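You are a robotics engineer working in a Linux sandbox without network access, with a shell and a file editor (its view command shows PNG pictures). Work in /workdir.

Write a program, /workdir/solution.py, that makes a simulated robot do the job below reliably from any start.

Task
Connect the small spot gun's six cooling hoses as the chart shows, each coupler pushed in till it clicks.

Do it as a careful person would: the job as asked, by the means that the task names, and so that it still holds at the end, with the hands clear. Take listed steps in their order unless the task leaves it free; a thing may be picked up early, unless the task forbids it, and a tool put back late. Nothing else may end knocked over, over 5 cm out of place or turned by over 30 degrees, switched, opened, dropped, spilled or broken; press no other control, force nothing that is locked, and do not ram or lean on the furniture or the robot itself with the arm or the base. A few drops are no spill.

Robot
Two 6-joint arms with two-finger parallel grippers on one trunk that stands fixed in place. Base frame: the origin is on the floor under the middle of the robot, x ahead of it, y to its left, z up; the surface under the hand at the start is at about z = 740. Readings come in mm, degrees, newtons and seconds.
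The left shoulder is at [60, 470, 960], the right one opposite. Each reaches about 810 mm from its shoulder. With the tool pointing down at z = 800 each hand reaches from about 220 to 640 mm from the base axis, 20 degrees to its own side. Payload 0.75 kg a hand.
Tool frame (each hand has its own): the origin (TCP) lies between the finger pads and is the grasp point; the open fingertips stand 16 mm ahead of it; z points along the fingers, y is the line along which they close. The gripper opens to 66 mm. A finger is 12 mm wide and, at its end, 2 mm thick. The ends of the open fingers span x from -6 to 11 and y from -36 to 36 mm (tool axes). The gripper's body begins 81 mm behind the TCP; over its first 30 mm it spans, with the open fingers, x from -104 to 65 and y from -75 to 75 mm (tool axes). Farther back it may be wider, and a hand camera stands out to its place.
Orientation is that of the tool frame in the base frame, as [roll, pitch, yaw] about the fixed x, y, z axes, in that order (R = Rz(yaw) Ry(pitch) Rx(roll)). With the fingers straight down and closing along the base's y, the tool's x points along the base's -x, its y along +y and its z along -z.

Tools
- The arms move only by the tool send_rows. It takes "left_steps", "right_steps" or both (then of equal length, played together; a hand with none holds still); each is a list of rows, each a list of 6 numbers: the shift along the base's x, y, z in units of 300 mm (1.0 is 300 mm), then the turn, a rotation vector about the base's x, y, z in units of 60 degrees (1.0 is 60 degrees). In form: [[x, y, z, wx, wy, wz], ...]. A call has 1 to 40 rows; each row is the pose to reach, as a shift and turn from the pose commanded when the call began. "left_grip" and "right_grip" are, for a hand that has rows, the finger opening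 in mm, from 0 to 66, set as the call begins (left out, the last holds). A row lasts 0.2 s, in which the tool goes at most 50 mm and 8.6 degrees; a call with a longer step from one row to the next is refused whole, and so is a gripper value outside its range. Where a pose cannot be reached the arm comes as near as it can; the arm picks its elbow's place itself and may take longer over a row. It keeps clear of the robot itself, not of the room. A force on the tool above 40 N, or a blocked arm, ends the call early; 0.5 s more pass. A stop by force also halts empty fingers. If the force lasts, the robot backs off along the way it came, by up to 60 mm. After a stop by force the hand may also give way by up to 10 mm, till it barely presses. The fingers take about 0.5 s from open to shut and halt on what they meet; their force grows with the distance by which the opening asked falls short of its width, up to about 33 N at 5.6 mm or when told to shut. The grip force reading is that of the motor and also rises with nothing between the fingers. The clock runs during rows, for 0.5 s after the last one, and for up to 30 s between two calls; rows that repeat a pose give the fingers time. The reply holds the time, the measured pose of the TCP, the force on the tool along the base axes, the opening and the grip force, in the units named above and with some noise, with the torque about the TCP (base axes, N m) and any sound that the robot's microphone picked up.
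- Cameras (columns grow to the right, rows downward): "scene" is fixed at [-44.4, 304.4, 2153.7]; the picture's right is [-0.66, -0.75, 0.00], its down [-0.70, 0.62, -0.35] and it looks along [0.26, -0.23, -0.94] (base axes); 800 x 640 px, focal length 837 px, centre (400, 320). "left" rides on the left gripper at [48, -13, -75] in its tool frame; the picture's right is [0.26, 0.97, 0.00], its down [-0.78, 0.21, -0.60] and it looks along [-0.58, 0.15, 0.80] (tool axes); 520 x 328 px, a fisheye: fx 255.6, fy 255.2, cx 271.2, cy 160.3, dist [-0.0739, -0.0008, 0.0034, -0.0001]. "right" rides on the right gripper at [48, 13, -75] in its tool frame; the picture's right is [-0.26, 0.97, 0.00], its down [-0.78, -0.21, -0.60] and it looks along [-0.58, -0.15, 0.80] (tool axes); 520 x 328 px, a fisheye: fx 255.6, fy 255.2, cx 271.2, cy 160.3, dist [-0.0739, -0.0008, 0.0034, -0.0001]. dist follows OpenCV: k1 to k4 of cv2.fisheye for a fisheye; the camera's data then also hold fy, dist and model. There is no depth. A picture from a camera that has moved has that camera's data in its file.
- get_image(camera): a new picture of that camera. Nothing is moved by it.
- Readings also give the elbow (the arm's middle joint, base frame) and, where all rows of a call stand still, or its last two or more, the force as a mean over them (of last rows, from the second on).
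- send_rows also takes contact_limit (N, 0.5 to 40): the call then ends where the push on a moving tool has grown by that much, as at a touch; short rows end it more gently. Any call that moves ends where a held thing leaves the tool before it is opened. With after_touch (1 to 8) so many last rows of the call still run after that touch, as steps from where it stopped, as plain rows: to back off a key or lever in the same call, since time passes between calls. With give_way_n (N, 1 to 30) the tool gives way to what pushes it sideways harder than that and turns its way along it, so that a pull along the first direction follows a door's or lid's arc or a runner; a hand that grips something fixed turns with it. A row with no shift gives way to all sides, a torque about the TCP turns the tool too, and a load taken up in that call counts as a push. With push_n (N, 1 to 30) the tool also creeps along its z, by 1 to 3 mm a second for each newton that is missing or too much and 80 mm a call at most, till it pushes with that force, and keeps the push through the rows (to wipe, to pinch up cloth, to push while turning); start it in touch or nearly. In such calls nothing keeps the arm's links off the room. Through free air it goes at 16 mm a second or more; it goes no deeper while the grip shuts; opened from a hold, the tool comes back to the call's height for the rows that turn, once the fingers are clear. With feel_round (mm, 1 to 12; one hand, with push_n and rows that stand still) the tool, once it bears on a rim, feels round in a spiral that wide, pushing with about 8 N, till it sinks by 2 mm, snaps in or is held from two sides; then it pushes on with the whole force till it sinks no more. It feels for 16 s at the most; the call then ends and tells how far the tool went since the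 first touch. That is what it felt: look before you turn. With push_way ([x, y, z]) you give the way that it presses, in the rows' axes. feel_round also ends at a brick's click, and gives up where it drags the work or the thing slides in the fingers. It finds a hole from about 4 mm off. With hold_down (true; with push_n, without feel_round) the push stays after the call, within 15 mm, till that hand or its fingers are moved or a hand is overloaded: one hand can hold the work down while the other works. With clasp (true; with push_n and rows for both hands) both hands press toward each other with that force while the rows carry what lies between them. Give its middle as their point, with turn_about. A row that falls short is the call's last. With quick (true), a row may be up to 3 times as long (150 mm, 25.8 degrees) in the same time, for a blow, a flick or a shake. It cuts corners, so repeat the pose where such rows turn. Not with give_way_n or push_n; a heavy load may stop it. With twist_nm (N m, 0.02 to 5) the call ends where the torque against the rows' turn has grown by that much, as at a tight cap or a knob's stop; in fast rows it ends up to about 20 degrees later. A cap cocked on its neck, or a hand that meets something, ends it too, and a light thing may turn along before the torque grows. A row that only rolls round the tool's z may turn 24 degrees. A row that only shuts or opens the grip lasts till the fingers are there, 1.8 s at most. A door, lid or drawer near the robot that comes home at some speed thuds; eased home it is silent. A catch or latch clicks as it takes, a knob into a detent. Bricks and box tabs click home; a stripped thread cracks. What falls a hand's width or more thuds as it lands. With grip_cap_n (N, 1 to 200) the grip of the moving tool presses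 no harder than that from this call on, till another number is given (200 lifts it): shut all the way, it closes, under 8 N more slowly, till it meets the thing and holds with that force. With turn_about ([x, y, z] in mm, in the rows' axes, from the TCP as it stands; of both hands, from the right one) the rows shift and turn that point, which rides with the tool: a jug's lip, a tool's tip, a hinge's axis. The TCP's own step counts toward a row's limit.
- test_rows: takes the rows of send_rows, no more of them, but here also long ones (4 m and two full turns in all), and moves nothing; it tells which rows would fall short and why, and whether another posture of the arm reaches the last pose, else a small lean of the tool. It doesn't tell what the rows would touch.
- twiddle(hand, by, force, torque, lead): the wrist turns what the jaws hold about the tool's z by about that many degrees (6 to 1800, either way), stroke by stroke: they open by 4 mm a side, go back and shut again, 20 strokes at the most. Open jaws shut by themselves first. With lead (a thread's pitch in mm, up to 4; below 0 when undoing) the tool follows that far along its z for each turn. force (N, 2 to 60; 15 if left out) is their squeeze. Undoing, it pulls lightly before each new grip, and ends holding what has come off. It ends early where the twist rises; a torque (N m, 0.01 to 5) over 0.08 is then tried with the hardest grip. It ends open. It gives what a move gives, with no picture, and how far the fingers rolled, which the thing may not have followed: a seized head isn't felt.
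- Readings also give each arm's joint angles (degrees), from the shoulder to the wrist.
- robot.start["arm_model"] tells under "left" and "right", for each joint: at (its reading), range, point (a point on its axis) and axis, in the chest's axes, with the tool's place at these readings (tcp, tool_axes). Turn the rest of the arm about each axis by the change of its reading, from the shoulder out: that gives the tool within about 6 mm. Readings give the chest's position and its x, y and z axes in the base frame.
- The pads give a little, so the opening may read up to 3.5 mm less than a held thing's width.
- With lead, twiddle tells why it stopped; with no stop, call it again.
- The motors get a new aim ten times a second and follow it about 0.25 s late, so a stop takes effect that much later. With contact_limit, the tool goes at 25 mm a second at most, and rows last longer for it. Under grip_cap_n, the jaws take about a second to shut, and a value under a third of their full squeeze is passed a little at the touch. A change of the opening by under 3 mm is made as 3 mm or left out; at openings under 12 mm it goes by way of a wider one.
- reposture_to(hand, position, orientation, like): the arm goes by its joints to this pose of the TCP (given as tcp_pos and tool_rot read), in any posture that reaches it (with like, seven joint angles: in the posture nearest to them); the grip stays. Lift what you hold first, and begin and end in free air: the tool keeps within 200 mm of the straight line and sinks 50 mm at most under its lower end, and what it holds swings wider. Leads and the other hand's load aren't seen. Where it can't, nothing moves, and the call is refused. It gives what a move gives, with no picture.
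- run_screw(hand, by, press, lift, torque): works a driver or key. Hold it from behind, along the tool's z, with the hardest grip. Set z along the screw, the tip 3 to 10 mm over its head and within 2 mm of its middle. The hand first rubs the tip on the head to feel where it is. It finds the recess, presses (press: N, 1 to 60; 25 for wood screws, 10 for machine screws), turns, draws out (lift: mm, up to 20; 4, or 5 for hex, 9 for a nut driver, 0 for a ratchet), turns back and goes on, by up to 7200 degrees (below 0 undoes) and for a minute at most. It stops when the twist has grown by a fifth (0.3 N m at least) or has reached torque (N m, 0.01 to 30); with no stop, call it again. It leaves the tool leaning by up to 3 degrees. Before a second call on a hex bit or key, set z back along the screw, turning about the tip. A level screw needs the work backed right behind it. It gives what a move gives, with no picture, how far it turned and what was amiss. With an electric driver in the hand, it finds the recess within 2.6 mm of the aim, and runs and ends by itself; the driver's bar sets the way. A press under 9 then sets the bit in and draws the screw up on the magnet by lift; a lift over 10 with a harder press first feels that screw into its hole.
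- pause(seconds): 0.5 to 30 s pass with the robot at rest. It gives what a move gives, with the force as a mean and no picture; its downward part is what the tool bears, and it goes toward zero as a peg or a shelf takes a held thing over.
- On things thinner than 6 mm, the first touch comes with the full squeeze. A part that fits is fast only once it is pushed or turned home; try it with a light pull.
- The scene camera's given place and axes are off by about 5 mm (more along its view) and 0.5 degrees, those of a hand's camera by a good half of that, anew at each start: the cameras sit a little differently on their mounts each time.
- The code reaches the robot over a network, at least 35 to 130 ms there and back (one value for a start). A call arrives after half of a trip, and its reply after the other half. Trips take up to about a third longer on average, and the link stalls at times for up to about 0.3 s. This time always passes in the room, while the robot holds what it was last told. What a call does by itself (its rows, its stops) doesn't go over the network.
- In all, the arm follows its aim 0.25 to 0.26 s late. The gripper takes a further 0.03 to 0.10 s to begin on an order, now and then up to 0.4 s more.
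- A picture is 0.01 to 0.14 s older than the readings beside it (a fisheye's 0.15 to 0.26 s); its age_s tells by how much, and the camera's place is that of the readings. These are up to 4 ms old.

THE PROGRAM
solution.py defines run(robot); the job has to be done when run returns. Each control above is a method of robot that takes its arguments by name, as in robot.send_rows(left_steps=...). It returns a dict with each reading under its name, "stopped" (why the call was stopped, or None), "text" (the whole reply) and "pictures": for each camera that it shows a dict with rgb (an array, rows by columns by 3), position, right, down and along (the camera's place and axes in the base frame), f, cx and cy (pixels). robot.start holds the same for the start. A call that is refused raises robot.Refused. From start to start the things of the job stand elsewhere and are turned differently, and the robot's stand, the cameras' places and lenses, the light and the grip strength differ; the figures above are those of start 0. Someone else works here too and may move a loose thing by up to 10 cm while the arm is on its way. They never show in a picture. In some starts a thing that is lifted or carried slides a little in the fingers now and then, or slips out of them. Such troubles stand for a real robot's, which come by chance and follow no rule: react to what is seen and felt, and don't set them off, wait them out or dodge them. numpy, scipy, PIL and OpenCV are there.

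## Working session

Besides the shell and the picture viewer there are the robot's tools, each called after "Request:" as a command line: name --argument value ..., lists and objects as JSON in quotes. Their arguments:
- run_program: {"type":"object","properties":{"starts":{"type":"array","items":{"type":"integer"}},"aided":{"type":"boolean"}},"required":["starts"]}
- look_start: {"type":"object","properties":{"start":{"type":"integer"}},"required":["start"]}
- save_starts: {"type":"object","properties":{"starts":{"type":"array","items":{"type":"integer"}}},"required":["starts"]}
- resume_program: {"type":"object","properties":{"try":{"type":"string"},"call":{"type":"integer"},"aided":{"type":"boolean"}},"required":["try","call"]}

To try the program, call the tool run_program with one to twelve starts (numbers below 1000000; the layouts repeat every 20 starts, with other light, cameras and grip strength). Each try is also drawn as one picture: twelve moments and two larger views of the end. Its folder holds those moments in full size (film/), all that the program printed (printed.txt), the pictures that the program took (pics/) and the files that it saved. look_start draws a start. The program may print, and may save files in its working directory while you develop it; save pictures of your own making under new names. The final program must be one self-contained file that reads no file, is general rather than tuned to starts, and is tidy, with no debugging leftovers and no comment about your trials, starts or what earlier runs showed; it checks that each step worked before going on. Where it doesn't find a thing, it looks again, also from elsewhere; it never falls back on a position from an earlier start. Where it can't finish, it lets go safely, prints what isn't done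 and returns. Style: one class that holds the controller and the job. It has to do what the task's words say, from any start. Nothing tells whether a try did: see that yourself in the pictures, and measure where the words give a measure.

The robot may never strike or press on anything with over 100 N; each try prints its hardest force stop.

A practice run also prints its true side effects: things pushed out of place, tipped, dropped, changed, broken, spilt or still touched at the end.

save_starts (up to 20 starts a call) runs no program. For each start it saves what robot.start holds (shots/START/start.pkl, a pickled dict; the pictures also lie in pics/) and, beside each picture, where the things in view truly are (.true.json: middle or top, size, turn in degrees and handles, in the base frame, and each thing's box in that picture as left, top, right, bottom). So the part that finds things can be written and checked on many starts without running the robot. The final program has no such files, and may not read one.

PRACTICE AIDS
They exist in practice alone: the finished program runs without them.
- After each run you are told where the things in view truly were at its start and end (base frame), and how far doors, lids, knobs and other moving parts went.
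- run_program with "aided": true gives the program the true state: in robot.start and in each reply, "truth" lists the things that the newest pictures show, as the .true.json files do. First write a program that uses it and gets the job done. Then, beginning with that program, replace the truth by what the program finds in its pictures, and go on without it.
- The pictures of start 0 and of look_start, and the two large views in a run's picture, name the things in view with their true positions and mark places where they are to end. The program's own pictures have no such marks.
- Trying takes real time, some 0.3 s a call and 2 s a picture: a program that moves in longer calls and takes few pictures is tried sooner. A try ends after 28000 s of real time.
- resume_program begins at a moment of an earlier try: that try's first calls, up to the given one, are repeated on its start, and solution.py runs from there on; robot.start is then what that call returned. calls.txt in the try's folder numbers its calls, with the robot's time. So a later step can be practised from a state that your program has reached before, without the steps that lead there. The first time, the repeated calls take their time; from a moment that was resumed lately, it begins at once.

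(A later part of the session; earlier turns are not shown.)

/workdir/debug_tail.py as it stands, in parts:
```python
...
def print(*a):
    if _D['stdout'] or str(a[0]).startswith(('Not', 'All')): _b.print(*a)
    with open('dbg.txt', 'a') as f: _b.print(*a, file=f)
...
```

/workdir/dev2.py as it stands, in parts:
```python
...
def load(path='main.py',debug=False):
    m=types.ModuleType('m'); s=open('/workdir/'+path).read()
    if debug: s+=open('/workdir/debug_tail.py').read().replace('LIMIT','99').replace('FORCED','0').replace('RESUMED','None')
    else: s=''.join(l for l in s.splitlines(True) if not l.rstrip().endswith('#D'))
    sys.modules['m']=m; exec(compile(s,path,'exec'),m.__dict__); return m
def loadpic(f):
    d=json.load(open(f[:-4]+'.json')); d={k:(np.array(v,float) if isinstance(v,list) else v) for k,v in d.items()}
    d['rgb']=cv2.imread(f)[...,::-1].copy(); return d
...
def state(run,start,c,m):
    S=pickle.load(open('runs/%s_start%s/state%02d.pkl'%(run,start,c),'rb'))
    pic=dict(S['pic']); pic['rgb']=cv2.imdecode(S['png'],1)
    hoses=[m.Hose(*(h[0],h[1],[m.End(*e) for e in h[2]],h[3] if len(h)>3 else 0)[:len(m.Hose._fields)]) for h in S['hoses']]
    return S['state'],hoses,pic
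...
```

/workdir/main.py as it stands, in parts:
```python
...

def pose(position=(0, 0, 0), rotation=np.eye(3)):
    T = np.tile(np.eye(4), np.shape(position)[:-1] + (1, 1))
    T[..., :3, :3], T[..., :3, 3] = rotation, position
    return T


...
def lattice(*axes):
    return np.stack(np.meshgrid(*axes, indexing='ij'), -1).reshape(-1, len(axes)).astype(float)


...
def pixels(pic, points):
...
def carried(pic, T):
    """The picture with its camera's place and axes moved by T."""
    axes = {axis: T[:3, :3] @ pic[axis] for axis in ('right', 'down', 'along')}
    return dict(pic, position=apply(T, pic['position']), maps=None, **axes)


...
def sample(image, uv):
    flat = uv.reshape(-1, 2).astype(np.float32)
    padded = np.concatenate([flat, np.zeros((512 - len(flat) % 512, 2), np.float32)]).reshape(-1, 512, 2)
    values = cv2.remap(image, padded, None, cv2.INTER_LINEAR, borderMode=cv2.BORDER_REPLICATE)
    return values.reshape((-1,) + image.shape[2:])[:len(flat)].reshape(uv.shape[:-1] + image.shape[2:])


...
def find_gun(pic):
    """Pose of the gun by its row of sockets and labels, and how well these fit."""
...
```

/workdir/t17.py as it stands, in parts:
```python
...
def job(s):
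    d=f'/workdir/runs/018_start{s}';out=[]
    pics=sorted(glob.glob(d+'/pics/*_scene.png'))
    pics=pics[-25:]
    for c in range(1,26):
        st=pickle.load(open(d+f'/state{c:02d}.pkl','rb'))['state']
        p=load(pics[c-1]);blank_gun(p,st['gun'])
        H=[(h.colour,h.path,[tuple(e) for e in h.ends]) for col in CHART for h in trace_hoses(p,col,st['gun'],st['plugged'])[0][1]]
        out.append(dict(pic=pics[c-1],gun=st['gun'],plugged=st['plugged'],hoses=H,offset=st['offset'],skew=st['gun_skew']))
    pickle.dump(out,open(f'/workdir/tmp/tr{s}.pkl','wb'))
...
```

Request:
run_program --starts '[200,201,202,203,204,205,206,207,208,209,210,211]'

```text
start 200: the program ran to its end; ended at 996 s after 618 calls; force stops 16, the hardest at 40 N; side effects: none; picture: runs/047_start200/film.png
truly, at the start (base frame, mm): blue cooling hose middle [222.0, -67.0, 745.0]; blue hose coupler middle [222.0, 183.0, 748.0], turned 0.0 degrees; blue hose coupler middle [221.0, -317.0, 748.0], turned 0.0 degrees; blue cooling hose middle [270.0, 31.0, 745.0]; blue hose coupler middle [269.0, 281.0, 748.0], turned 0.0 degrees; blue hose coupler middle [271.0, -220.0, 748.0], turned 0.0 degrees; blue cooling hose middle [326.0, -33.0, 745.0]; blue hose coupler middle [322.0, 217.0, 748.0], turned 1.0 degrees; blue hose coupler middle [330.0, -283.0, 748.0], turned 1.0 degrees; red cooling hose middle [348.0, 70.0, 745.0]; red hose coupler middle [349.0, 320.0, 748.0], turned 0.0 degrees; red hose coupler middle [348.0, -180.0, 748.0], turned 0.0 degrees; red cooling hose middle [399.0, -112.0, 747.0]; red hose coupler middle [468.0, 127.0, 749.0], turned -110.0 degrees; red hose coupler middle [356.0, -358.0, 748.0], turned -7.0 degrees; red cooling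 hose middle [429.0, 132.0, 745.0]
truly, at the end (base frame, mm): blue cooling hose middle [364.0, -136.0, 785.0]; blue hose coupler middle [472.0, 18.0, 802.0], turned -85.0 degrees; blue hose coupler middle [472.0, -285.0, 802.0], turned -92.0 degrees; blue cooling hose middle [348.0, 172.0, 772.0]; blue hose coupler middle [472.0, 256.0, 802.0], turned -41.0 degrees; blue hose coupler middle [472.0, 90.0, 802.0], turned -90.0 degrees; blue cooling hose middle [350.0, -55.0, 778.0]; blue hose coupler middle [472.0, 54.0, 802.0], turned 13.0 degrees; blue hose coupler middle [472.0, -155.0, 802.0], turned -98.0 degrees; red cooling hose middle [355.0, 89.0, 780.0]; red hose coupler middle [472.0, 220.0, 802.0], turned 91.0 degrees; red hose coupler middle [472.0, -18.0, 802.0], turned 88.0 degrees; red cooling hose middle [352.0, -206.0, 777.0]; red hose coupler middle [472.0, -90.0, 802.0], turned -89.0 degrees; red hose coupler middle [472.0, -321.0, 802.0], turned -144.0 degrees; red cooling hose middle [355.0, -94.0, 778.0]
All six hoses are connected.

start 201: the program ran to its end; ended at 1475 s after 811 calls; force stops 24, the hardest at 40 N; side effects: none; picture: runs/047_start201/film.png
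truly, at the start (base frame, mm): blue cooling hose middle [221.0, -20.0, 745.0]; blue hose coupler middle [229.0, 230.0, 748.0], turned -2.0 degrees; blue hose coupler middle [213.0, -270.0, 748.0], turned -2.0 degrees; blue cooling hose middle [287.0, 53.0, 745.0]; blue hose coupler middle [293.0, 303.0, 748.0], turned -1.0 degrees; blue hose coupler middle [282.0, -197.0, 748.0], turned -1.0 degrees; blue cooling hose middle [302.0, -81.0, 745.0]; blue hose coupler middle [316.0, 168.0, 748.0], turned -3.0 degrees; blue hose coupler middle [288.0, -331.0, 748.0], turned -3.0 degrees; red cooling hose middle [356.0, 68.0, 745.0]; red hose coupler middle [356.0, 318.0, 748.0], turned 0.0 degrees; red hose coupler middle [356.0, -182.0, 748.0], turned 0.0 degrees; red cooling hose middle [398.0, -69.0, 745.0]; red hose coupler middle [388.0, 180.0, 748.0], turned 3.0 degrees; red hose coupler middle [408.0, -319.0, 748.0], turned 3.0 degrees; red cooling hose middle [469.0, 143.0, 745.0]
truly, at the end (base frame, mm): blue cooling hose middle [362.0, -132.0, 785.0]; blue hose coupler middle [472.0, 18.0, 802.0], turned -88.0 degrees; blue hose coupler middle [472.0, -285.0, 802.0], turned -91.0 degrees; blue cooling hose middle [352.0, -32.0, 797.0]; blue hose coupler middle [472.0, 54.0, 802.0], turned -92.0 degrees; blue hose coupler middle [472.0, -155.0, 802.0], turned -89.0 degrees; blue cooling hose middle [350.0, 167.0, 775.0]; blue hose coupler middle [472.0, 90.0, 802.0], turned 91.0 degrees; blue hose coupler middle [472.0, 255.0, 802.0], turned -89.0 degrees; red cooling hose middle [353.0, -207.0, 775.0]; red hose coupler middle [472.0, -90.0, 802.0], turned -88.0 degrees; red hose coupler middle [472.0, -321.0, 802.0], turned -99.0 degrees; red cooling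 hose middle [364.0, -72.0, 776.0]; red hose coupler middle [472.0, -54.0, 802.0], turned -90.0 degrees; red hose coupler middle [472.0, -191.0, 802.0], turned -99.0 degrees; red cooling hose middle [355.0, 96.0, 772.0]
All six hoses are connected.

start 202: the program ran to its end; ended at 1032 s after 590 calls; force stops 19, the hardest at 46 N; side effects: none; picture: runs/047_start202/film.png
truly, at the start (base frame, mm): blue cooling hose middle [262.0, -101.0, 745.0]; blue hose coupler middle [249.0, 149.0, 748.0], turned 3.0 degrees; blue hose coupler middle [275.0, -351.0, 748.0], turned 3.0 degrees; blue cooling hose middle [305.0, 81.0, 745.0]; blue hose coupler middle [336.0, 329.0, 748.0], turned -7.0 degrees; blue hose coupler middle [278.0, -167.0, 748.0], turned -7.0 degrees; blue cooling hose middle [312.0, -88.0, 747.0]; blue hose coupler middle [275.0, 159.0, 749.0], turned -74.0 degrees; blue hose coupler middle [328.0, -337.0, 748.0], turned 5.0 degrees; red cooling hose middle [384.0, 109.0, 745.0]; red hose coupler middle [446.0, 351.0, 748.0], turned -17.0 degrees; red hose coupler middle [335.0, -136.0, 748.0], turned -12.0 degrees; red cooling hose middle [470.0, -122.0, 745.0]; red hose coupler middle [467.0, 128.0, 748.0], turned 1.0 degrees; red hose coupler middle [474.0, -372.0, 748.0], turned 1.0 degrees; red cooling hose middle [427.0, -91.0, 745.0]
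truly, at the end (base frame, mm): blue cooling hose middle [349.0, -113.0, 783.0]; blue hose coupler middle [472.0, 4.0, 802.0], turned -86.0 degrees; blue hose coupler middle [472.0, -205.0, 802.0], turned -90.0 degrees; blue cooling hose middle [348.0, 124.0, 774.0]; blue hose coupler middle [472.0, 206.0, 802.0], turned 1.0 degrees; blue hose coupler middle [472.0, 40.0, 802.0], turned -89.0 degrees; blue cooling hose middle [365.0, -182.0, 777.0]; blue hose coupler middle [472.0, -32.0, 802.0], turned -89.0 degrees; blue hose coupler middle [472.0, -335.0, 802.0], turned -91.0 degrees; red cooling hose middle [357.0, 37.0, 775.0]; red hose coupler middle [470.0, 170.0, 801.0], turned -88.0 degrees; red hose coupler middle [472.0, -69.0, 802.0], turned -89.0 degrees; red cooling hose middle [355.0, -255.0, 771.0]; red hose coupler middle [472.0, -140.0, 802.0], turned 88.0 degrees; red hose coupler middle [472.0, -371.0, 802.0], turned 91.0 degrees; red cooling hose middle [350.0, -139.0, 785.0]
All six hoses are connected.

start 203: the program ran to its end; ended at 859 s after 539 calls; force stops 17, the hardest at 40 N; side effects: none; picture: runs/047_start203/film.png
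truly, at the start (base frame, mm): blue cooling hose middle [217.0, -77.0, 745.0]; blue hose coupler middle [219.0, 173.0, 748.0], turned 0.0 degrees; blue hose coupler middle [216.0, -327.0, 748.0], turned 0.0 degrees; blue cooling hose middle [314.0, 141.0, 745.0]; blue hose coupler middle [359.0, 387.0, 748.0], turned -10.0 degrees; blue hose coupler middle [268.0, -104.0, 748.0], turned -10.0 degrees; blue cooling hose middle [423.0, -110.0, 748.0]; blue hose coupler middle [479.0, 133.0, 748.0], turned 170.0 degrees; blue hose coupler middle [381.0, -355.0, 748.0], turned -5.0 degrees; red cooling hose middle [443.0, 140.0, 745.0]; red hose coupler middle [454.0, 390.0, 748.0], turned -2.0 degrees; red hose coupler middle [453.0, -109.0, 748.0], turned 14.0 degrees; red cooling hose middle [346.0, -44.0, 745.0]; red hose coupler middle [366.0, 206.0, 748.0], turned -4.0 degrees; red hose coupler middle [326.0, -293.0, 748.0], turned -4.0 degrees; red cooling hose middle [401.0, 21.0, 747.0]
truly, at the end (base frame, mm): blue cooling hose middle [362.0, -134.0, 787.0]; blue hose coupler middle [472.0, 18.0, 802.0], turned -90.0 degrees; blue hose coupler middle [472.0, -285.0, 802.0], turned -92.0 degrees; blue cooling hose middle [348.0, 173.0, 774.0]; blue hose coupler middle [472.0, 256.0, 802.0], turned -50.0 degrees; blue hose coupler middle [472.0, 90.0, 803.0], turned -86.0 degrees; blue cooling hose middle [352.0, -51.0, 773.0]; blue hose coupler middle [472.0, 54.0, 802.0], turned 90.0 degrees; blue hose coupler middle [472.0, -155.0, 802.0], turned 90.0 degrees; red cooling hose middle [355.0, 102.0, 771.0]; red hose coupler middle [472.0, 220.0, 802.0], turned 86.0 degrees; red hose coupler middle [472.0, -18.0, 802.0], turned -94.0 degrees; red cooling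 hose middle [352.0, -206.0, 779.0]; red hose coupler middle [472.0, -90.0, 802.0], turned -90.0 degrees; red hose coupler middle [472.0, -321.0, 802.0], turned -93.0 degrees; red cooling hose middle [347.0, -125.0, 773.0]
All six hoses are connected.

start 204: the program ran to its end; ended at 977 s after 575 calls; force stops 22, the hardest at 49 N; side effects: none; picture: runs/047_start204/film.png
truly, at the start (base frame, mm): blue cooling hose middle [238.0, -33.0, 745.0]; blue hose coupler middle [213.0, 216.0, 748.0], turned 6.0 degrees; blue hose coupler middle [263.0, -282.0, 748.0], turned 6.0 degrees; blue cooling hose middle [255.0, 111.0, 745.0]; blue hose coupler middle [232.0, 360.0, 748.0], turned 5.0 degrees; blue hose coupler middle [277.0, -139.0, 748.0], turned 5.0 degrees; blue cooling hose middle [351.0, -161.0, 745.0]; blue hose coupler middle [302.0, 84.0, 748.0], turned 8.0 degrees; blue hose coupler middle [404.0, -405.0, 748.0], turned 7.0 degrees; red cooling hose middle [372.0, -71.0, 747.0]; red hose coupler middle [431.0, 171.0, 748.0], turned -11.0 degrees; red hose coupler middle [301.0, -310.0, 749.0], turned 168.0 degrees; red cooling hose middle [352.0, 31.0, 748.0]; red hose coupler middle [314.0, 278.0, 748.0], turned 7.0 degrees; red hose coupler middle [400.0, -214.0, 749.0], turned -75.0 degrees; red cooling hose middle [464.0, 138.0, 745.0]
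truly, at the end (base frame, mm): blue cooling hose middle [362.0, -134.0, 790.0]; blue hose coupler middle [472.0, 18.0, 802.0], turned -90.0 degrees; blue hose coupler middle [472.0, -285.0, 802.0], turned -93.0 degrees; blue cooling hose middle [347.0, 173.0, 775.0]; blue hose coupler middle [472.0, 256.0, 802.0], turned -88.0 degrees; blue hose coupler middle [472.0, 89.0, 802.0], turned -87.0 degrees; blue cooling hose middle [351.0, -49.0, 772.0]; blue hose coupler middle [472.0, 54.0, 802.0], turned -88.0 degrees; blue hose coupler middle [472.0, -155.0, 802.0], turned -91.0 degrees; red cooling hose middle [351.0, -206.0, 781.0]; red hose coupler middle [472.0, -90.0, 802.0], turned -90.0 degrees; red hose coupler middle [472.0, -321.0, 802.0], turned -90.0 degrees; red cooling hose middle [347.0, -104.0, 777.0]; red hose coupler middle [471.0, -54.0, 802.0], turned 86.0 degrees; red hose coupler middle [471.0, -190.0, 802.0], turned 89.0 degrees; red cooling hose middle [353.0, 100.0, 775.0]
All six hoses are connected.

start 205: the program ran to its end; ended at 896 s after 543 calls; force stops 14, the hardest at 40 N; side effects: none; picture: runs/047_start205/film.png
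truly, at the start (base frame, mm): blue cooling hose middle [310.0, -26.0, 749.0]; blue hose coupler middle [389.0, 205.0, 749.0], turned 154.0 degrees; blue hose coupler middle [296.0, -273.0, 748.0], turned 0.0 degrees; blue cooling hose middle [296.0, 171.0, 745.0]; blue hose coupler middle [272.0, 420.0, 748.0], turned 1.0 degrees; blue hose coupler middle [323.0, -77.0, 748.0], turned 3.0 degrees; blue cooling hose middle [351.0, -13.0, 745.0]; blue hose coupler middle [357.0, 237.0, 748.0], turned 6.0 degrees; blue hose coupler middle [347.0, -263.0, 748.0], turned 1.0 degrees; red cooling hose middle [406.0, 184.0, 745.0]; red hose coupler middle [420.0, 434.0, 748.0], turned -2.0 degrees; red hose coupler middle [392.0, -65.0, 748.0], turned -3.0 degrees; red cooling hose middle [471.0, -109.0, 745.0]; red hose coupler middle [486.0, 140.0, 748.0], turned 15.0 degrees; red hose coupler middle [427.0, -355.0, 748.0], turned -12.0 degrees; red cooling hose middle [436.0, -113.0, 747.0]
truly, at the end (base frame, mm): blue cooling hose middle [413.0, -84.0, 789.0]; blue hose coupler middle [521.0, 68.0, 802.0], turned 91.0 degrees; blue hose coupler middle [522.0, -235.0, 802.0], turned 90.0 degrees; blue cooling hose middle [397.0, 223.0, 777.0]; blue hose coupler middle [522.0, 306.0, 802.0], turned -89.0 degrees; blue hose coupler middle [522.0, 140.0, 802.0], turned -88.0 degrees; blue cooling hose middle [400.0, -1.0, 775.0]; blue hose coupler middle [522.0, 104.0, 802.0], turned 32.0 degrees; blue hose coupler middle [522.0, -105.0, 802.0], turned -91.0 degrees; red cooling hose middle [404.0, 152.0, 777.0]; red hose coupler middle [522.0, 270.0, 802.0], turned -88.0 degrees; red hose coupler middle [522.0, 32.0, 802.0], turned -93.0 degrees; red cooling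 hose middle [404.0, -156.0, 772.0]; red hose coupler middle [522.0, -40.0, 802.0], turned -89.0 degrees; red hose coupler middle [522.0, -271.0, 802.0], turned -141.0 degrees; red cooling hose middle [397.0, -71.0, 773.0]
All six hoses are connected.

start 206: the program ran to its end; ended at 919 s after 571 calls; force stops 26, the hardest at 40 N; side effects: none; picture: runs/047_start206/film.png
truly, at the start (base frame, mm): blue cooling hose middle [224.0, -25.0, 745.0]; blue hose coupler middle [207.0, 224.0, 748.0], turned 12.0 degrees; blue hose coupler middle [219.0, -274.0, 748.0], turned -1.0 degrees; blue cooling hose middle [254.0, 108.0, 745.0]; blue hose coupler middle [246.0, 358.0, 748.0], turned 7.0 degrees; blue hose coupler middle [255.0, -142.0, 748.0], turned 2.0 degrees; blue cooling hose middle [386.0, -68.0, 745.0]; blue hose coupler middle [455.0, 172.0, 748.0], turned -12.0 degrees; blue hose coupler middle [321.0, -309.0, 748.0], turned -10.0 degrees; red cooling hose middle [312.0, 45.0, 745.0]; red hose coupler middle [292.0, 294.0, 748.0], turned 4.0 degrees; red hose coupler middle [331.0, -204.0, 748.0], turned -179.0 degrees; red cooling hose middle [365.0, -61.0, 748.0]; red hose coupler middle [314.0, 183.0, 748.0], turned 21.0 degrees; red hose coupler middle [389.0, -309.0, 748.0], turned 2.0 degrees; red cooling hose middle [416.0, -24.0, 748.0]
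truly, at the end (base frame, mm): blue cooling hose middle [361.0, -133.0, 789.0]; blue hose coupler middle [471.0, 18.0, 802.0], turned -91.0 degrees; blue hose coupler middle [472.0, -285.0, 802.0], turned -92.0 degrees; blue cooling hose middle [349.0, -52.0, 781.0]; blue hose coupler middle [472.0, 54.0, 802.0], turned -90.0 degrees; blue hose coupler middle [472.0, -155.0, 802.0], turned -91.0 degrees; blue cooling hose middle [348.0, 172.0, 772.0]; blue hose coupler middle [472.0, 256.0, 802.0], turned 88.0 degrees; blue hose coupler middle [472.0, 90.0, 802.0], turned 110.0 degrees; red cooling hose middle [354.0, 104.0, 778.0]; red hose coupler middle [472.0, 220.0, 802.0], turned -69.0 degrees; red hose coupler middle [472.0, -18.0, 802.0], turned -88.0 degrees; red cooling hose middle [353.0, -205.0, 777.0]; red hose coupler middle [472.0, -90.0, 802.0], turned 71.0 degrees; red hose coupler middle [472.0, -321.0, 802.0], turned 91.0 degrees; red cooling hose middle [347.0, -120.0, 771.0]
All six hoses are connected.

start 207: the program ran to its end; ended at 2591 s after 1188 calls; force stops 21, the hardest at 40 N; side effects: none; picture: runs/047_start207/film.png
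truly, at the start (base frame, mm): blue cooling hose middle [244.0, -104.0, 745.0]; blue hose coupler middle [244.0, 146.0, 748.0], turned 0.0 degrees; blue hose coupler middle [245.0, -354.0, 748.0], turned 0.0 degrees; blue cooling hose middle [272.0, 108.0, 745.0]; blue hose coupler middle [277.0, 358.0, 748.0], turned -1.0 degrees; blue hose coupler middle [268.0, -142.0, 748.0], turned -1.0 degrees; blue cooling hose middle [301.0, -150.0, 745.0]; blue hose coupler middle [311.0, 100.0, 748.0], turned -1.0 degrees; blue hose coupler middle [292.0, -400.0, 748.0], turned -1.0 degrees; red cooling hose middle [468.0, 13.0, 745.0]; red hose coupler middle [475.0, 263.0, 748.0], turned 0.0 degrees; red hose coupler middle [458.0, -237.0, 748.0], turned -2.0 degrees; red cooling hose middle [505.0, -129.0, 747.0]; red hose coupler middle [487.0, 120.0, 748.0], turned 5.0 degrees; red hose coupler middle [522.0, -378.0, 749.0], turned -84.0 degrees; red cooling hose middle [371.0, 99.0, 745.0]
truly, at the end (base frame, mm): blue cooling hose middle [251.0, 241.0, 738.0]; blue hose coupler middle [472.0, 256.0, 802.0], turned -88.0 degrees; blue cooling hose middle [348.0, -53.0, 783.0]; blue hose coupler middle [471.0, 54.0, 802.0], turned -89.0 degrees; blue hose coupler middle [472.0, -155.0, 802.0], turned -91.0 degrees; blue cooling hose middle [362.0, -132.0, 785.0]; blue hose coupler middle [471.0, 18.0, 802.0], turned -87.0 degrees; blue hose coupler middle [471.0, -285.0, 802.0], turned -93.0 degrees; red cooling hose middle [387.0, -66.0, 774.0]; red hose coupler middle [471.0, -54.0, 802.0], turned -90.0 degrees; red hose coupler middle [472.0, -191.0, 802.0], turned -93.0 degrees; red cooling hose middle [356.0, -223.0, 774.0]; red hose coupler middle [472.0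, -90.0, 801.0], turned 86.0 degrees; red hose coupler middle [472.0, -321.0, 802.0], turned 123.0 degrees; red cooling hose middle [352.0, 99.0, 788.0]; red hose coupler middle [472.0, 220.0, 802.0], turned 89.0 degrees
Not connected: 1-A

start 208: the program ran to its end; ended at 859 s after 520 calls; force stops 18, the hardest at 40 N; side effects: none; picture: runs/047_start208/film.png
truly, at the start (base frame, mm): blue cooling hose middle [280.0, -22.0, 745.0]; blue hose coupler middle [278.0, 228.0, 748.0], turned 0.0 degrees; blue hose coupler middle [281.0, -272.0, 748.0], turned 0.0 degrees; blue cooling hose middle [321.0, 150.0, 745.0]; blue hose coupler middle [311.0, 400.0, 748.0], turned 2.0 degrees; blue hose coupler middle [331.0, -99.0, 748.0], turned 2.0 degrees; blue cooling hose middle [466.0, -14.0, 749.0]; blue hose coupler middle [491.0, 234.0, 750.0], turned 173.0 degrees; blue hose coupler middle [451.0, -263.0, 748.0], turned -3.0 degrees; red cooling hose middle [427.0, 209.0, 748.0]; red hose coupler middle [390.0, 455.0, 748.0], turned -1.0 degrees; red hose coupler middle [488.0, -33.0, 749.0], turned -163.0 degrees; red cooling hose middle [478.0, 129.0, 747.0]; red hose coupler middle [521.0, 375.0, 748.0], turned -3.0 degrees; red hose coupler middle [423.0, -115.0, 748.0], turned -9.0 degrees; red cooling hose middle [495.0, 150.0, 745.0]
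truly, at the end (base frame, mm): blue cooling hose middle [400.0, 47.0, 777.0]; blue hose coupler middle [522.0, 154.0, 802.0], turned -89.0 degrees; blue hose coupler middle [522.0, -55.0, 802.0], turned 103.0 degrees; blue cooling hose middle [398.0, 271.0, 773.0]; blue hose coupler middle [522.0, 356.0, 802.0], turned -88.0 degrees; blue hose coupler middle [522.0, 190.0, 802.0], turned 91.0 degrees; blue cooling hose middle [414.0, -34.0, 782.0]; blue hose coupler middle [521.0, 118.0, 802.0], turned 91.0 degrees; blue hose coupler middle [522.0, -185.0, 802.0], turned 89.0 degrees; red cooling hose middle [394.0, -19.0, 783.0]; red hose coupler middle [522.0, 46.0, 802.0], turned 89.0 degrees; red hose coupler middle [522.0, -91.0, 802.0], turned -91.0 degrees; red cooling hose middle [405.0, -105.0, 773.0]; red hose coupler middle [522.0, 10.0, 802.0], turned 90.0 degrees; red hose coupler middle [522.0, -221.0, 802.0], turned 89.0 degrees; red cooling hose middle [405.0, 200.0, 772.0]
All six hoses are connected.

start 209: the program ran to its end; ended at 1012 s after 585 calls; force stops 20, the hardest at 59 N; side effects: gh blue hose is still touched; picture: runs/047_start209/film.png
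truly, at the start (base frame, mm): blue cooling hose middle [251.0, -143.0, 745.0]; blue hose coupler middle [217.0, 105.0, 748.0], turned 8.0 degrees; blue hose coupler middle [286.0, -390.0, 748.0], turned 8.0 degrees; blue cooling hose middle [253.0, 56.0, 745.0]; blue hose coupler middle [234.0, 306.0, 748.0], turned 4.0 degrees; blue hose coupler middle [271.0, -193.0, 748.0], turned 4.0 degrees; blue cooling hose middle [454.0, -168.0, 751.0]; blue hose coupler middle [468.0, 78.0, 748.0], turned -4.0 degrees; blue hose coupler middle [394.0, -408.0, 748.0], turned 144.0 degrees; red cooling hose middle [300.0, 68.0, 745.0]; red hose coupler middle [272.0, 317.0, 748.0], turned 7.0 degrees; red hose coupler middle [328.0, -180.0, 748.0], turned 7.0 degrees; red cooling hose middle [411.0, -145.0, 748.0]; red hose coupler middle [365.0, 100.0, 748.0], turned 14.0 degrees; red hose coupler middle [460.0, -390.0, 749.0], turned -75.0 degrees; red cooling hose middle [441.0, 103.0, 745.0]
truly, at the end (base frame, mm): blue cooling hose middle [364.0, -132.0, 782.0]; blue hose coupler middle [472.0, 18.0, 802.0], turned -77.0 degrees; blue hose coupler middle [472.0, -285.0, 802.0], turned -92.0 degrees; blue cooling hose middle [352.0, -56.0, 772.0]; blue hose coupler middle [472.0, 54.0, 802.0], turned -88.0 degrees; blue hose coupler middle [472.0, -155.0, 802.0], turned 90.0 degrees; red cooling hose middle [344.0, -119.0, 784.0]; red hose coupler middle [472.0, -54.0, 802.0], turned 83.0 degrees; red hose coupler middle [472.0, -191.0, 802.0], turned -89.0 degrees; red cooling hose middle [352.0, -205.0, 781.0]; red hose coupler middle [472.0, -89.0, 802.0], turned 101.0 degrees; red hose coupler middle [471.0, -321.0, 802.0], turned 91.0 degrees; red cooling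 hose middle [355.0, 100.0, 771.0]; red hose coupler middle [470.0, 220.0, 802.0], turned 89.0 degrees; red hose coupler middle [472.0, -18.0, 802.0], turned 92.0 degrees; orange weld cap carton middle [345.0, -560.0, 753.0], turned -82.0 degrees
Not connected: 1-A

start 210: the program ran to its end; ended at 1493 s after 844 calls; force stops 16, the hardest at 40 N; side effects: gh red hose b is still touched; picture: runs/047_start210/film.png
truly, at the start (base frame, mm): blue cooling hose middle [250.0, -7.0, 745.0]; blue hose coupler middle [246.0, 243.0, 748.0], turned 1.0 degrees; blue hose coupler middle [254.0, -257.0, 748.0], turned 1.0 degrees; blue cooling hose middle [281.0, 139.0, 745.0]; blue hose coupler middle [305.0, 388.0, 748.0], turned -8.0 degrees; blue hose coupler middle [266.0, -110.0, 748.0], turned -6.0 degrees; blue cooling hose middle [403.0, -49.0, 751.0]; blue hose coupler middle [478.0, 186.0, 749.0], turned 160.0 degrees; blue hose coupler middle [393.0, -294.0, 748.0], turned 8.0 degrees; red cooling hose middle [370.0, 208.0, 745.0]; red hose coupler middle [366.0, 458.0, 748.0], turned -1.0 degrees; red hose coupler middle [405.0, -38.0, 748.0], turned 18.0 degrees; red cooling hose middle [477.0, -25.0, 745.0]; red hose coupler middle [453.0, 224.0, 748.0], turned 17.0 degrees; red hose coupler middle [500.0, -274.0, 748.0], turned 10.0 degrees; red cooling hose middle [435.0, 210.0, 745.0]
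truly, at the end (base frame, mm): blue cooling hose middle [351.0, 50.0, 775.0]; blue hose coupler middle [472.0, -55.0, 802.0], turned -89.0 degrees; blue hose coupler middle [472.0, 154.0, 802.0], turned -91.0 degrees; blue cooling hose middle [348.0, 272.0, 776.0]; blue hose coupler middle [471.0, 189.0, 802.0], turned -89.0 degrees; blue hose coupler middle [472.0, 356.0, 802.0], turned -90.0 degrees; red hose coupler middle [182.0, 115.0, 767.0], turned 1.0 degrees; red cooling hose middle [354.0, -104.0, 772.0]; red hose coupler middle [472.0, 10.0, 801.0], turned -89.0 degrees; red hose coupler middle [472.0, -221.0, 802.0], turned -90.0 degrees; red cooling hose middle [356.0, 201.0, 771.0]; red hose coupler middle [472.0, 320.0, 802.0], turned 87.0 degrees; red hose coupler middle [472.0, 82.0, 802.0], turned 91.0 degrees; brown spares mailer left front ear middle [252.0, -667.0, 741.0], turned to -0.0 degrees (shut 90.0, open 0.0); orange weld cap carton middle [345.0, -460.0, 753.0], turned -82.0 degrees; brown spares mailer left inner wall middle [330.0, -604.0, 741.0], turned to 0.0 degrees (shut 90.0, open 0.0)
truly, parts that move: brown spares mailer left inner wall turns from 90 (shut) to 0 (open) degrees: 0 at the start, 0 to 0 on the way, 0 at the end; brown spares mailer left wall top turns from 90 (shut) to 0 (open) degrees: 0 at the start, 0 to 0 on the way, 0 at the end; brown spares mailer left front ear turns from 90 (shut) to 0 (open) degrees: -0 at the start, -0 to -0 on the way, -0 at the end
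Not connected: 3-E, 5-D

start 211: the program ran to its end; ended at 1040 s after 615 calls; force stops 17, the hardest at 40 N; side effects: none; picture: runs/047_start211/film.png
truly, at the start (base frame, mm): blue cooling hose middle [286.0, -90.0, 745.0]; blue hose coupler middle [276.0, 159.0, 748.0], turned 2.0 degrees; blue hose coupler middle [295.0, -340.0, 748.0], turned 2.0 degrees; blue cooling hose middle [309.0, -3.0, 745.0]; blue hose coupler middle [307.0, 247.0, 748.0], turned 1.0 degrees; blue hose coupler middle [311.0, -253.0, 748.0], turned 1.0 degrees; blue cooling hose middle [360.0, -56.0, 745.0]; blue hose coupler middle [358.0, 194.0, 748.0], turned 0.0 degrees; blue hose coupler middle [361.0, -306.0, 748.0], turned 0.0 degrees; red cooling hose middle [397.0, 20.0, 745.0]; red hose coupler middle [418.0, 269.0, 748.0], turned -4.0 degrees; red hose coupler middle [376.0, -229.0, 748.0], turned -4.0 degrees; red cooling hose middle [480.0, -134.0, 745.0]; red hose coupler middle [525.0, 111.0, 748.0], turned -12.0 degrees; red hose coupler middle [418.0, -376.0, 748.0], turned -16.0 degrees; red cooling hose middle [488.0, -43.0, 748.0]
truly, at the end (base frame, mm): blue cooling hose middle [399.0, -98.0, 777.0]; blue hose coupler middle [521.0, 4.0, 802.0], turned -88.0 degrees; blue hose coupler middle [521.0, -205.0, 802.0], turned -90.0 degrees; blue cooling hose middle [398.0, 122.0, 773.0]; blue hose coupler middle [521.0, 206.0, 802.0], turned -93.0 degrees; blue hose coupler middle [521.0, 40.0, 802.0], turned 82.0 degrees; blue cooling hose middle [417.0, -184.0, 773.0]; blue hose coupler middle [522.0, -32.0, 802.0], turned -89.0 degrees; blue hose coupler middle [522.0, -335.0, 802.0], turned 169.0 degrees; red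 cooling hose middle [405.0, 50.0, 773.0]; red hose coupler middle [522.0, 170.0, 802.0], turned -89.0 degrees; red hose coupler middle [522.0, -68.0, 802.0], turned -91.0 degrees; red cooling hose middle [404.0, -257.0, 771.0]; red hose coupler middle [522.0, -140.0, 802.0], turned -86.0 degrees; red hose coupler middle [522.0, -371.0, 802.0], turned -172.0 degrees; red cooling hose middle [395.0, -171.0, 778.0]
All six hoses are connected.
```

```bash
cd /workdir && ls runs/047_start207/pics | wc -l && ls runs/047_start207/pics | head -20 && head -30 runs/047_start209/calls.txt
```

```text
564
000_left.json
000_left.png
000_right.json
000_right.png
000_scene.json
000_scene.png
004_scene.json
004_scene.png
008_left.json
008_left.png
011_left.json
011_left.png
015_left.json
015_left.png
018_left.json
018_left.png
023_right.json
023_right.png
027_right.json
027_right.png
1 4.3 s send_rows
2 8.7 s send_rows
3 8.8 s get_image
4 13.0 s send_rows
5 14.0 s send_rows
6 14.1 s get_image
7 15.4 s send_rows
8 16.4 s send_rows
9 16.4 s get_image
10 18.4 s send_rows
11 19.4 s send_rows
12 19.4 s get_image
13 20.8 s send_rows
14 21.8 s send_rows
15 21.8 s get_image
16 27.4 s send_rows
17 31.3 s send_rows
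18 32.3 s send_rows
19 32.3 s get_image
20 33.5 s send_rows
21 34.5 s send_rows
22 34.5 s get_image
23 36.5 s send_rows
24 37.4 s send_rows
25 37.5 s get_image
26 38.9 s send_rows
27 39.8 s send_rows
28 39.9 s get_image
29 45.5 s send_rows
30 45.5 s get_image
```

View /workdir/runs/047_start207/film.png

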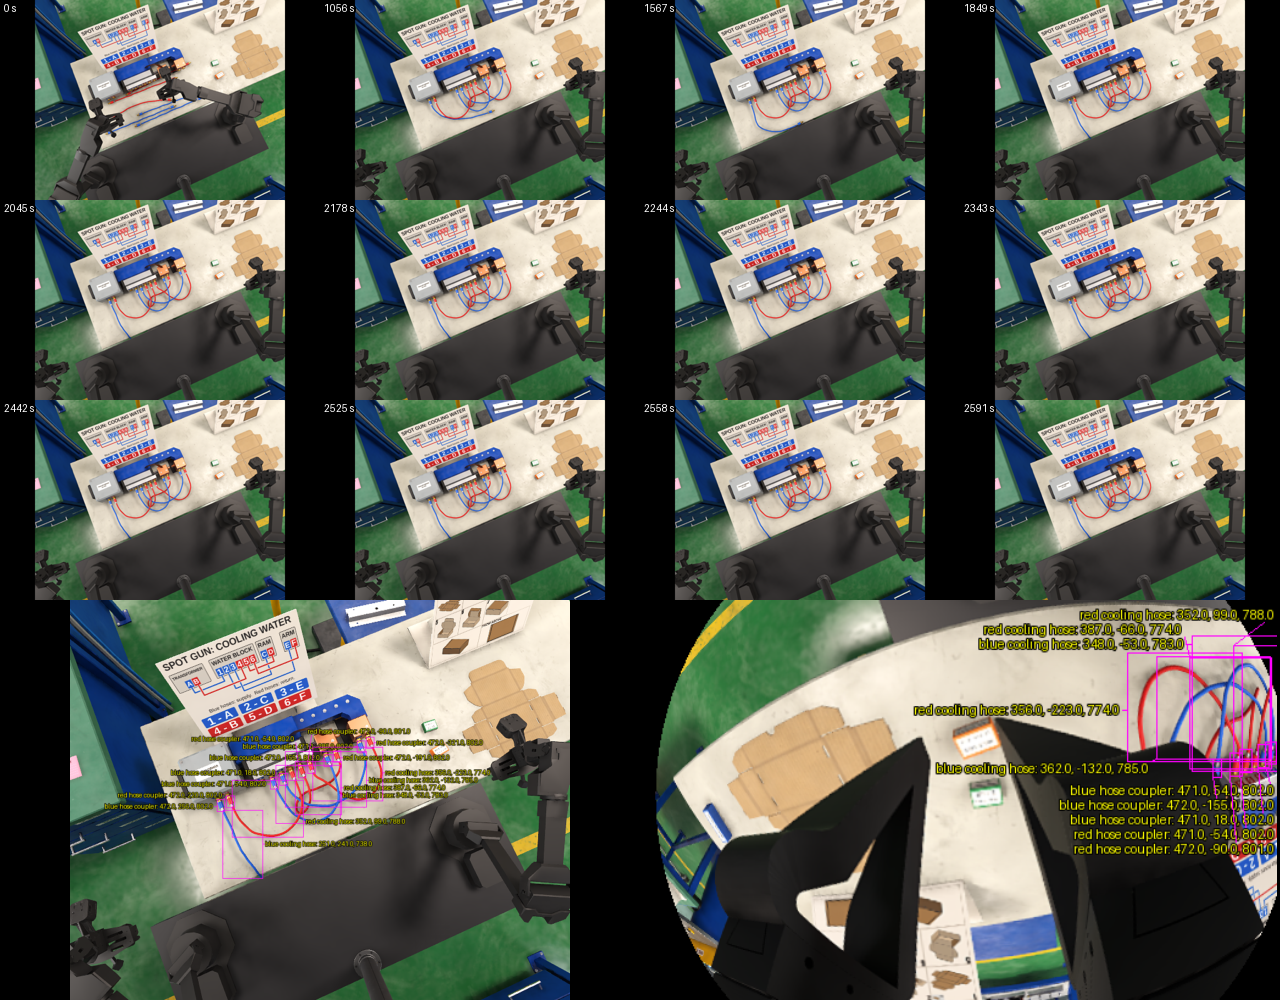

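View /workdir/runs/047_start209/film.png

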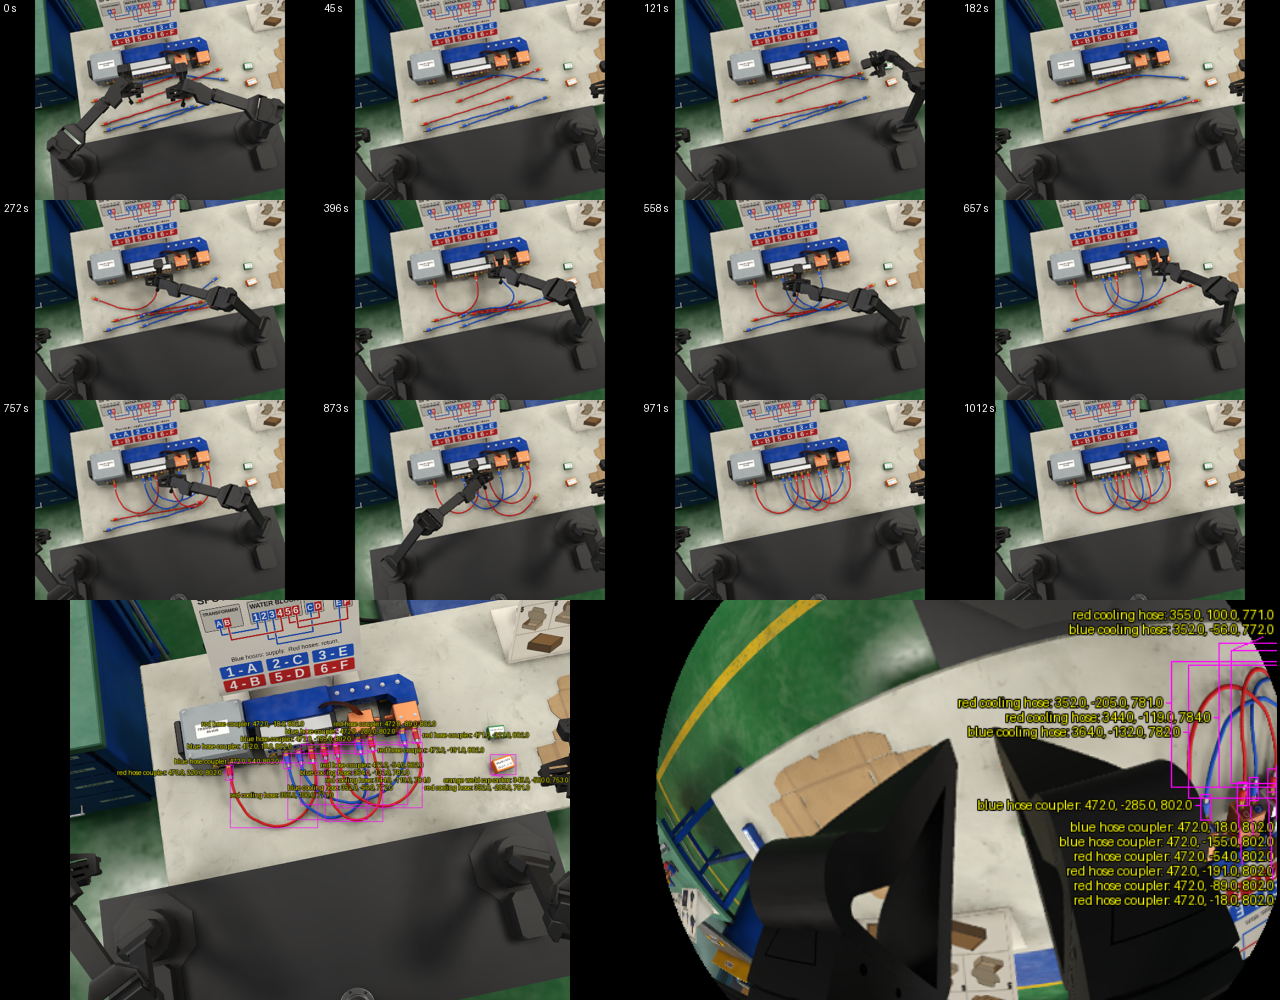

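View /workdir/runs/047_start210/film.png

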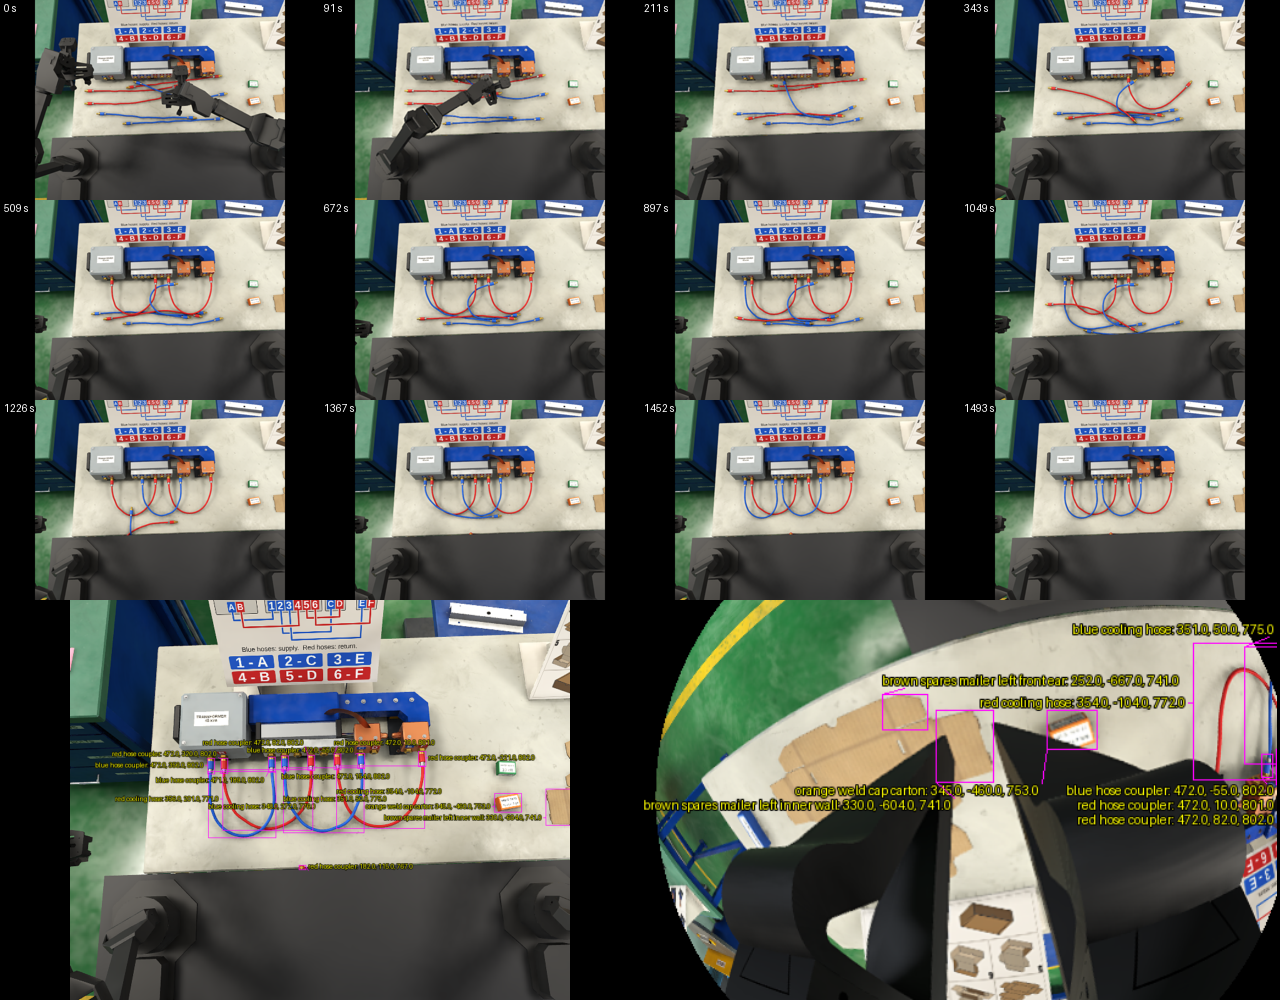

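```bash
cd /workdir && cat > tops.py <<'EOF'
# tops.py RUN START FIRST LAST [COLS SCALE]: top views of a try's scene pictures -> v/m.png
from dev2 import *
m=load()
run,st,a,b=sys.argv[1:5]; cols=int((sys.argv[5:] or [3])[0]); S=float((sys.argv[6:] or [.55])[0])
d='runs/%s_start%s/'%(run,st); files=sorted(glob.glob(d+'pics/*_scene.png'),key=lambda f:int(os.path.basename(f).split('_')[0]))
T={int(l.split()[0]):l.split()[1] for l in open(d+'calls.txt')}
gun,_=m.find_gun(m.carried(loadpic(files[1]),np.eye(4))); print('gun',gun[:3,3],len(files)-2,'surveys', 'cam',loadpic(files[1])['position'])
tiles=[]
for k,f in list(enumerate(files[2:],1))[int(a)-1:int(b)]:
    p=loadpic(f); xs=gun[0,3]+40-np.arange(int(380*S))/S; ys=gun[1,3]+400-np.arange(int(950*S))/S
    o=m.sample(p['rgb'],m.pixels(p,m.lattice(xs,ys,[m.LYING_Z]))).reshape(len(xs),len(ys),3)[...,::-1].copy()
    n=int(os.path.basename(f).split('_')[0]); cv2.putText(o,'%d c%d t%s'%(k,n-1,T.get(n-1)),(3,len(xs)-4),0,.45,(0,255,255),1,cv2.LINE_AA); tiles.append(o)
while len(tiles)%cols: tiles.append(0*tiles[0])
cv2.imwrite('v/m.png',np.vstack([np.hstack(tiles[i:i+cols]) for i in range(0,len(tiles),cols)]))
EOF
python3 tops.py 047 209 1 24 && cp v/m.png v/m209.png; python3 tops.py 047 210 10 36 && cp v/m.png v/m210.png;  python3 tops.py 047 207 16 42 && cp v/m.png v/m207.png
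```

```text
gun [495.   76.5 802. ] 27 surveys cam [-9.000e-01  4.380e+01  2.189e+03]
gun [490.  178.5 802. ] 41 surveys cam [ 113.4   55.5 1849.1]
gun [487.5  89.  802. ] 101 surveys cam [ 228.   -20.5 1885.1]
```

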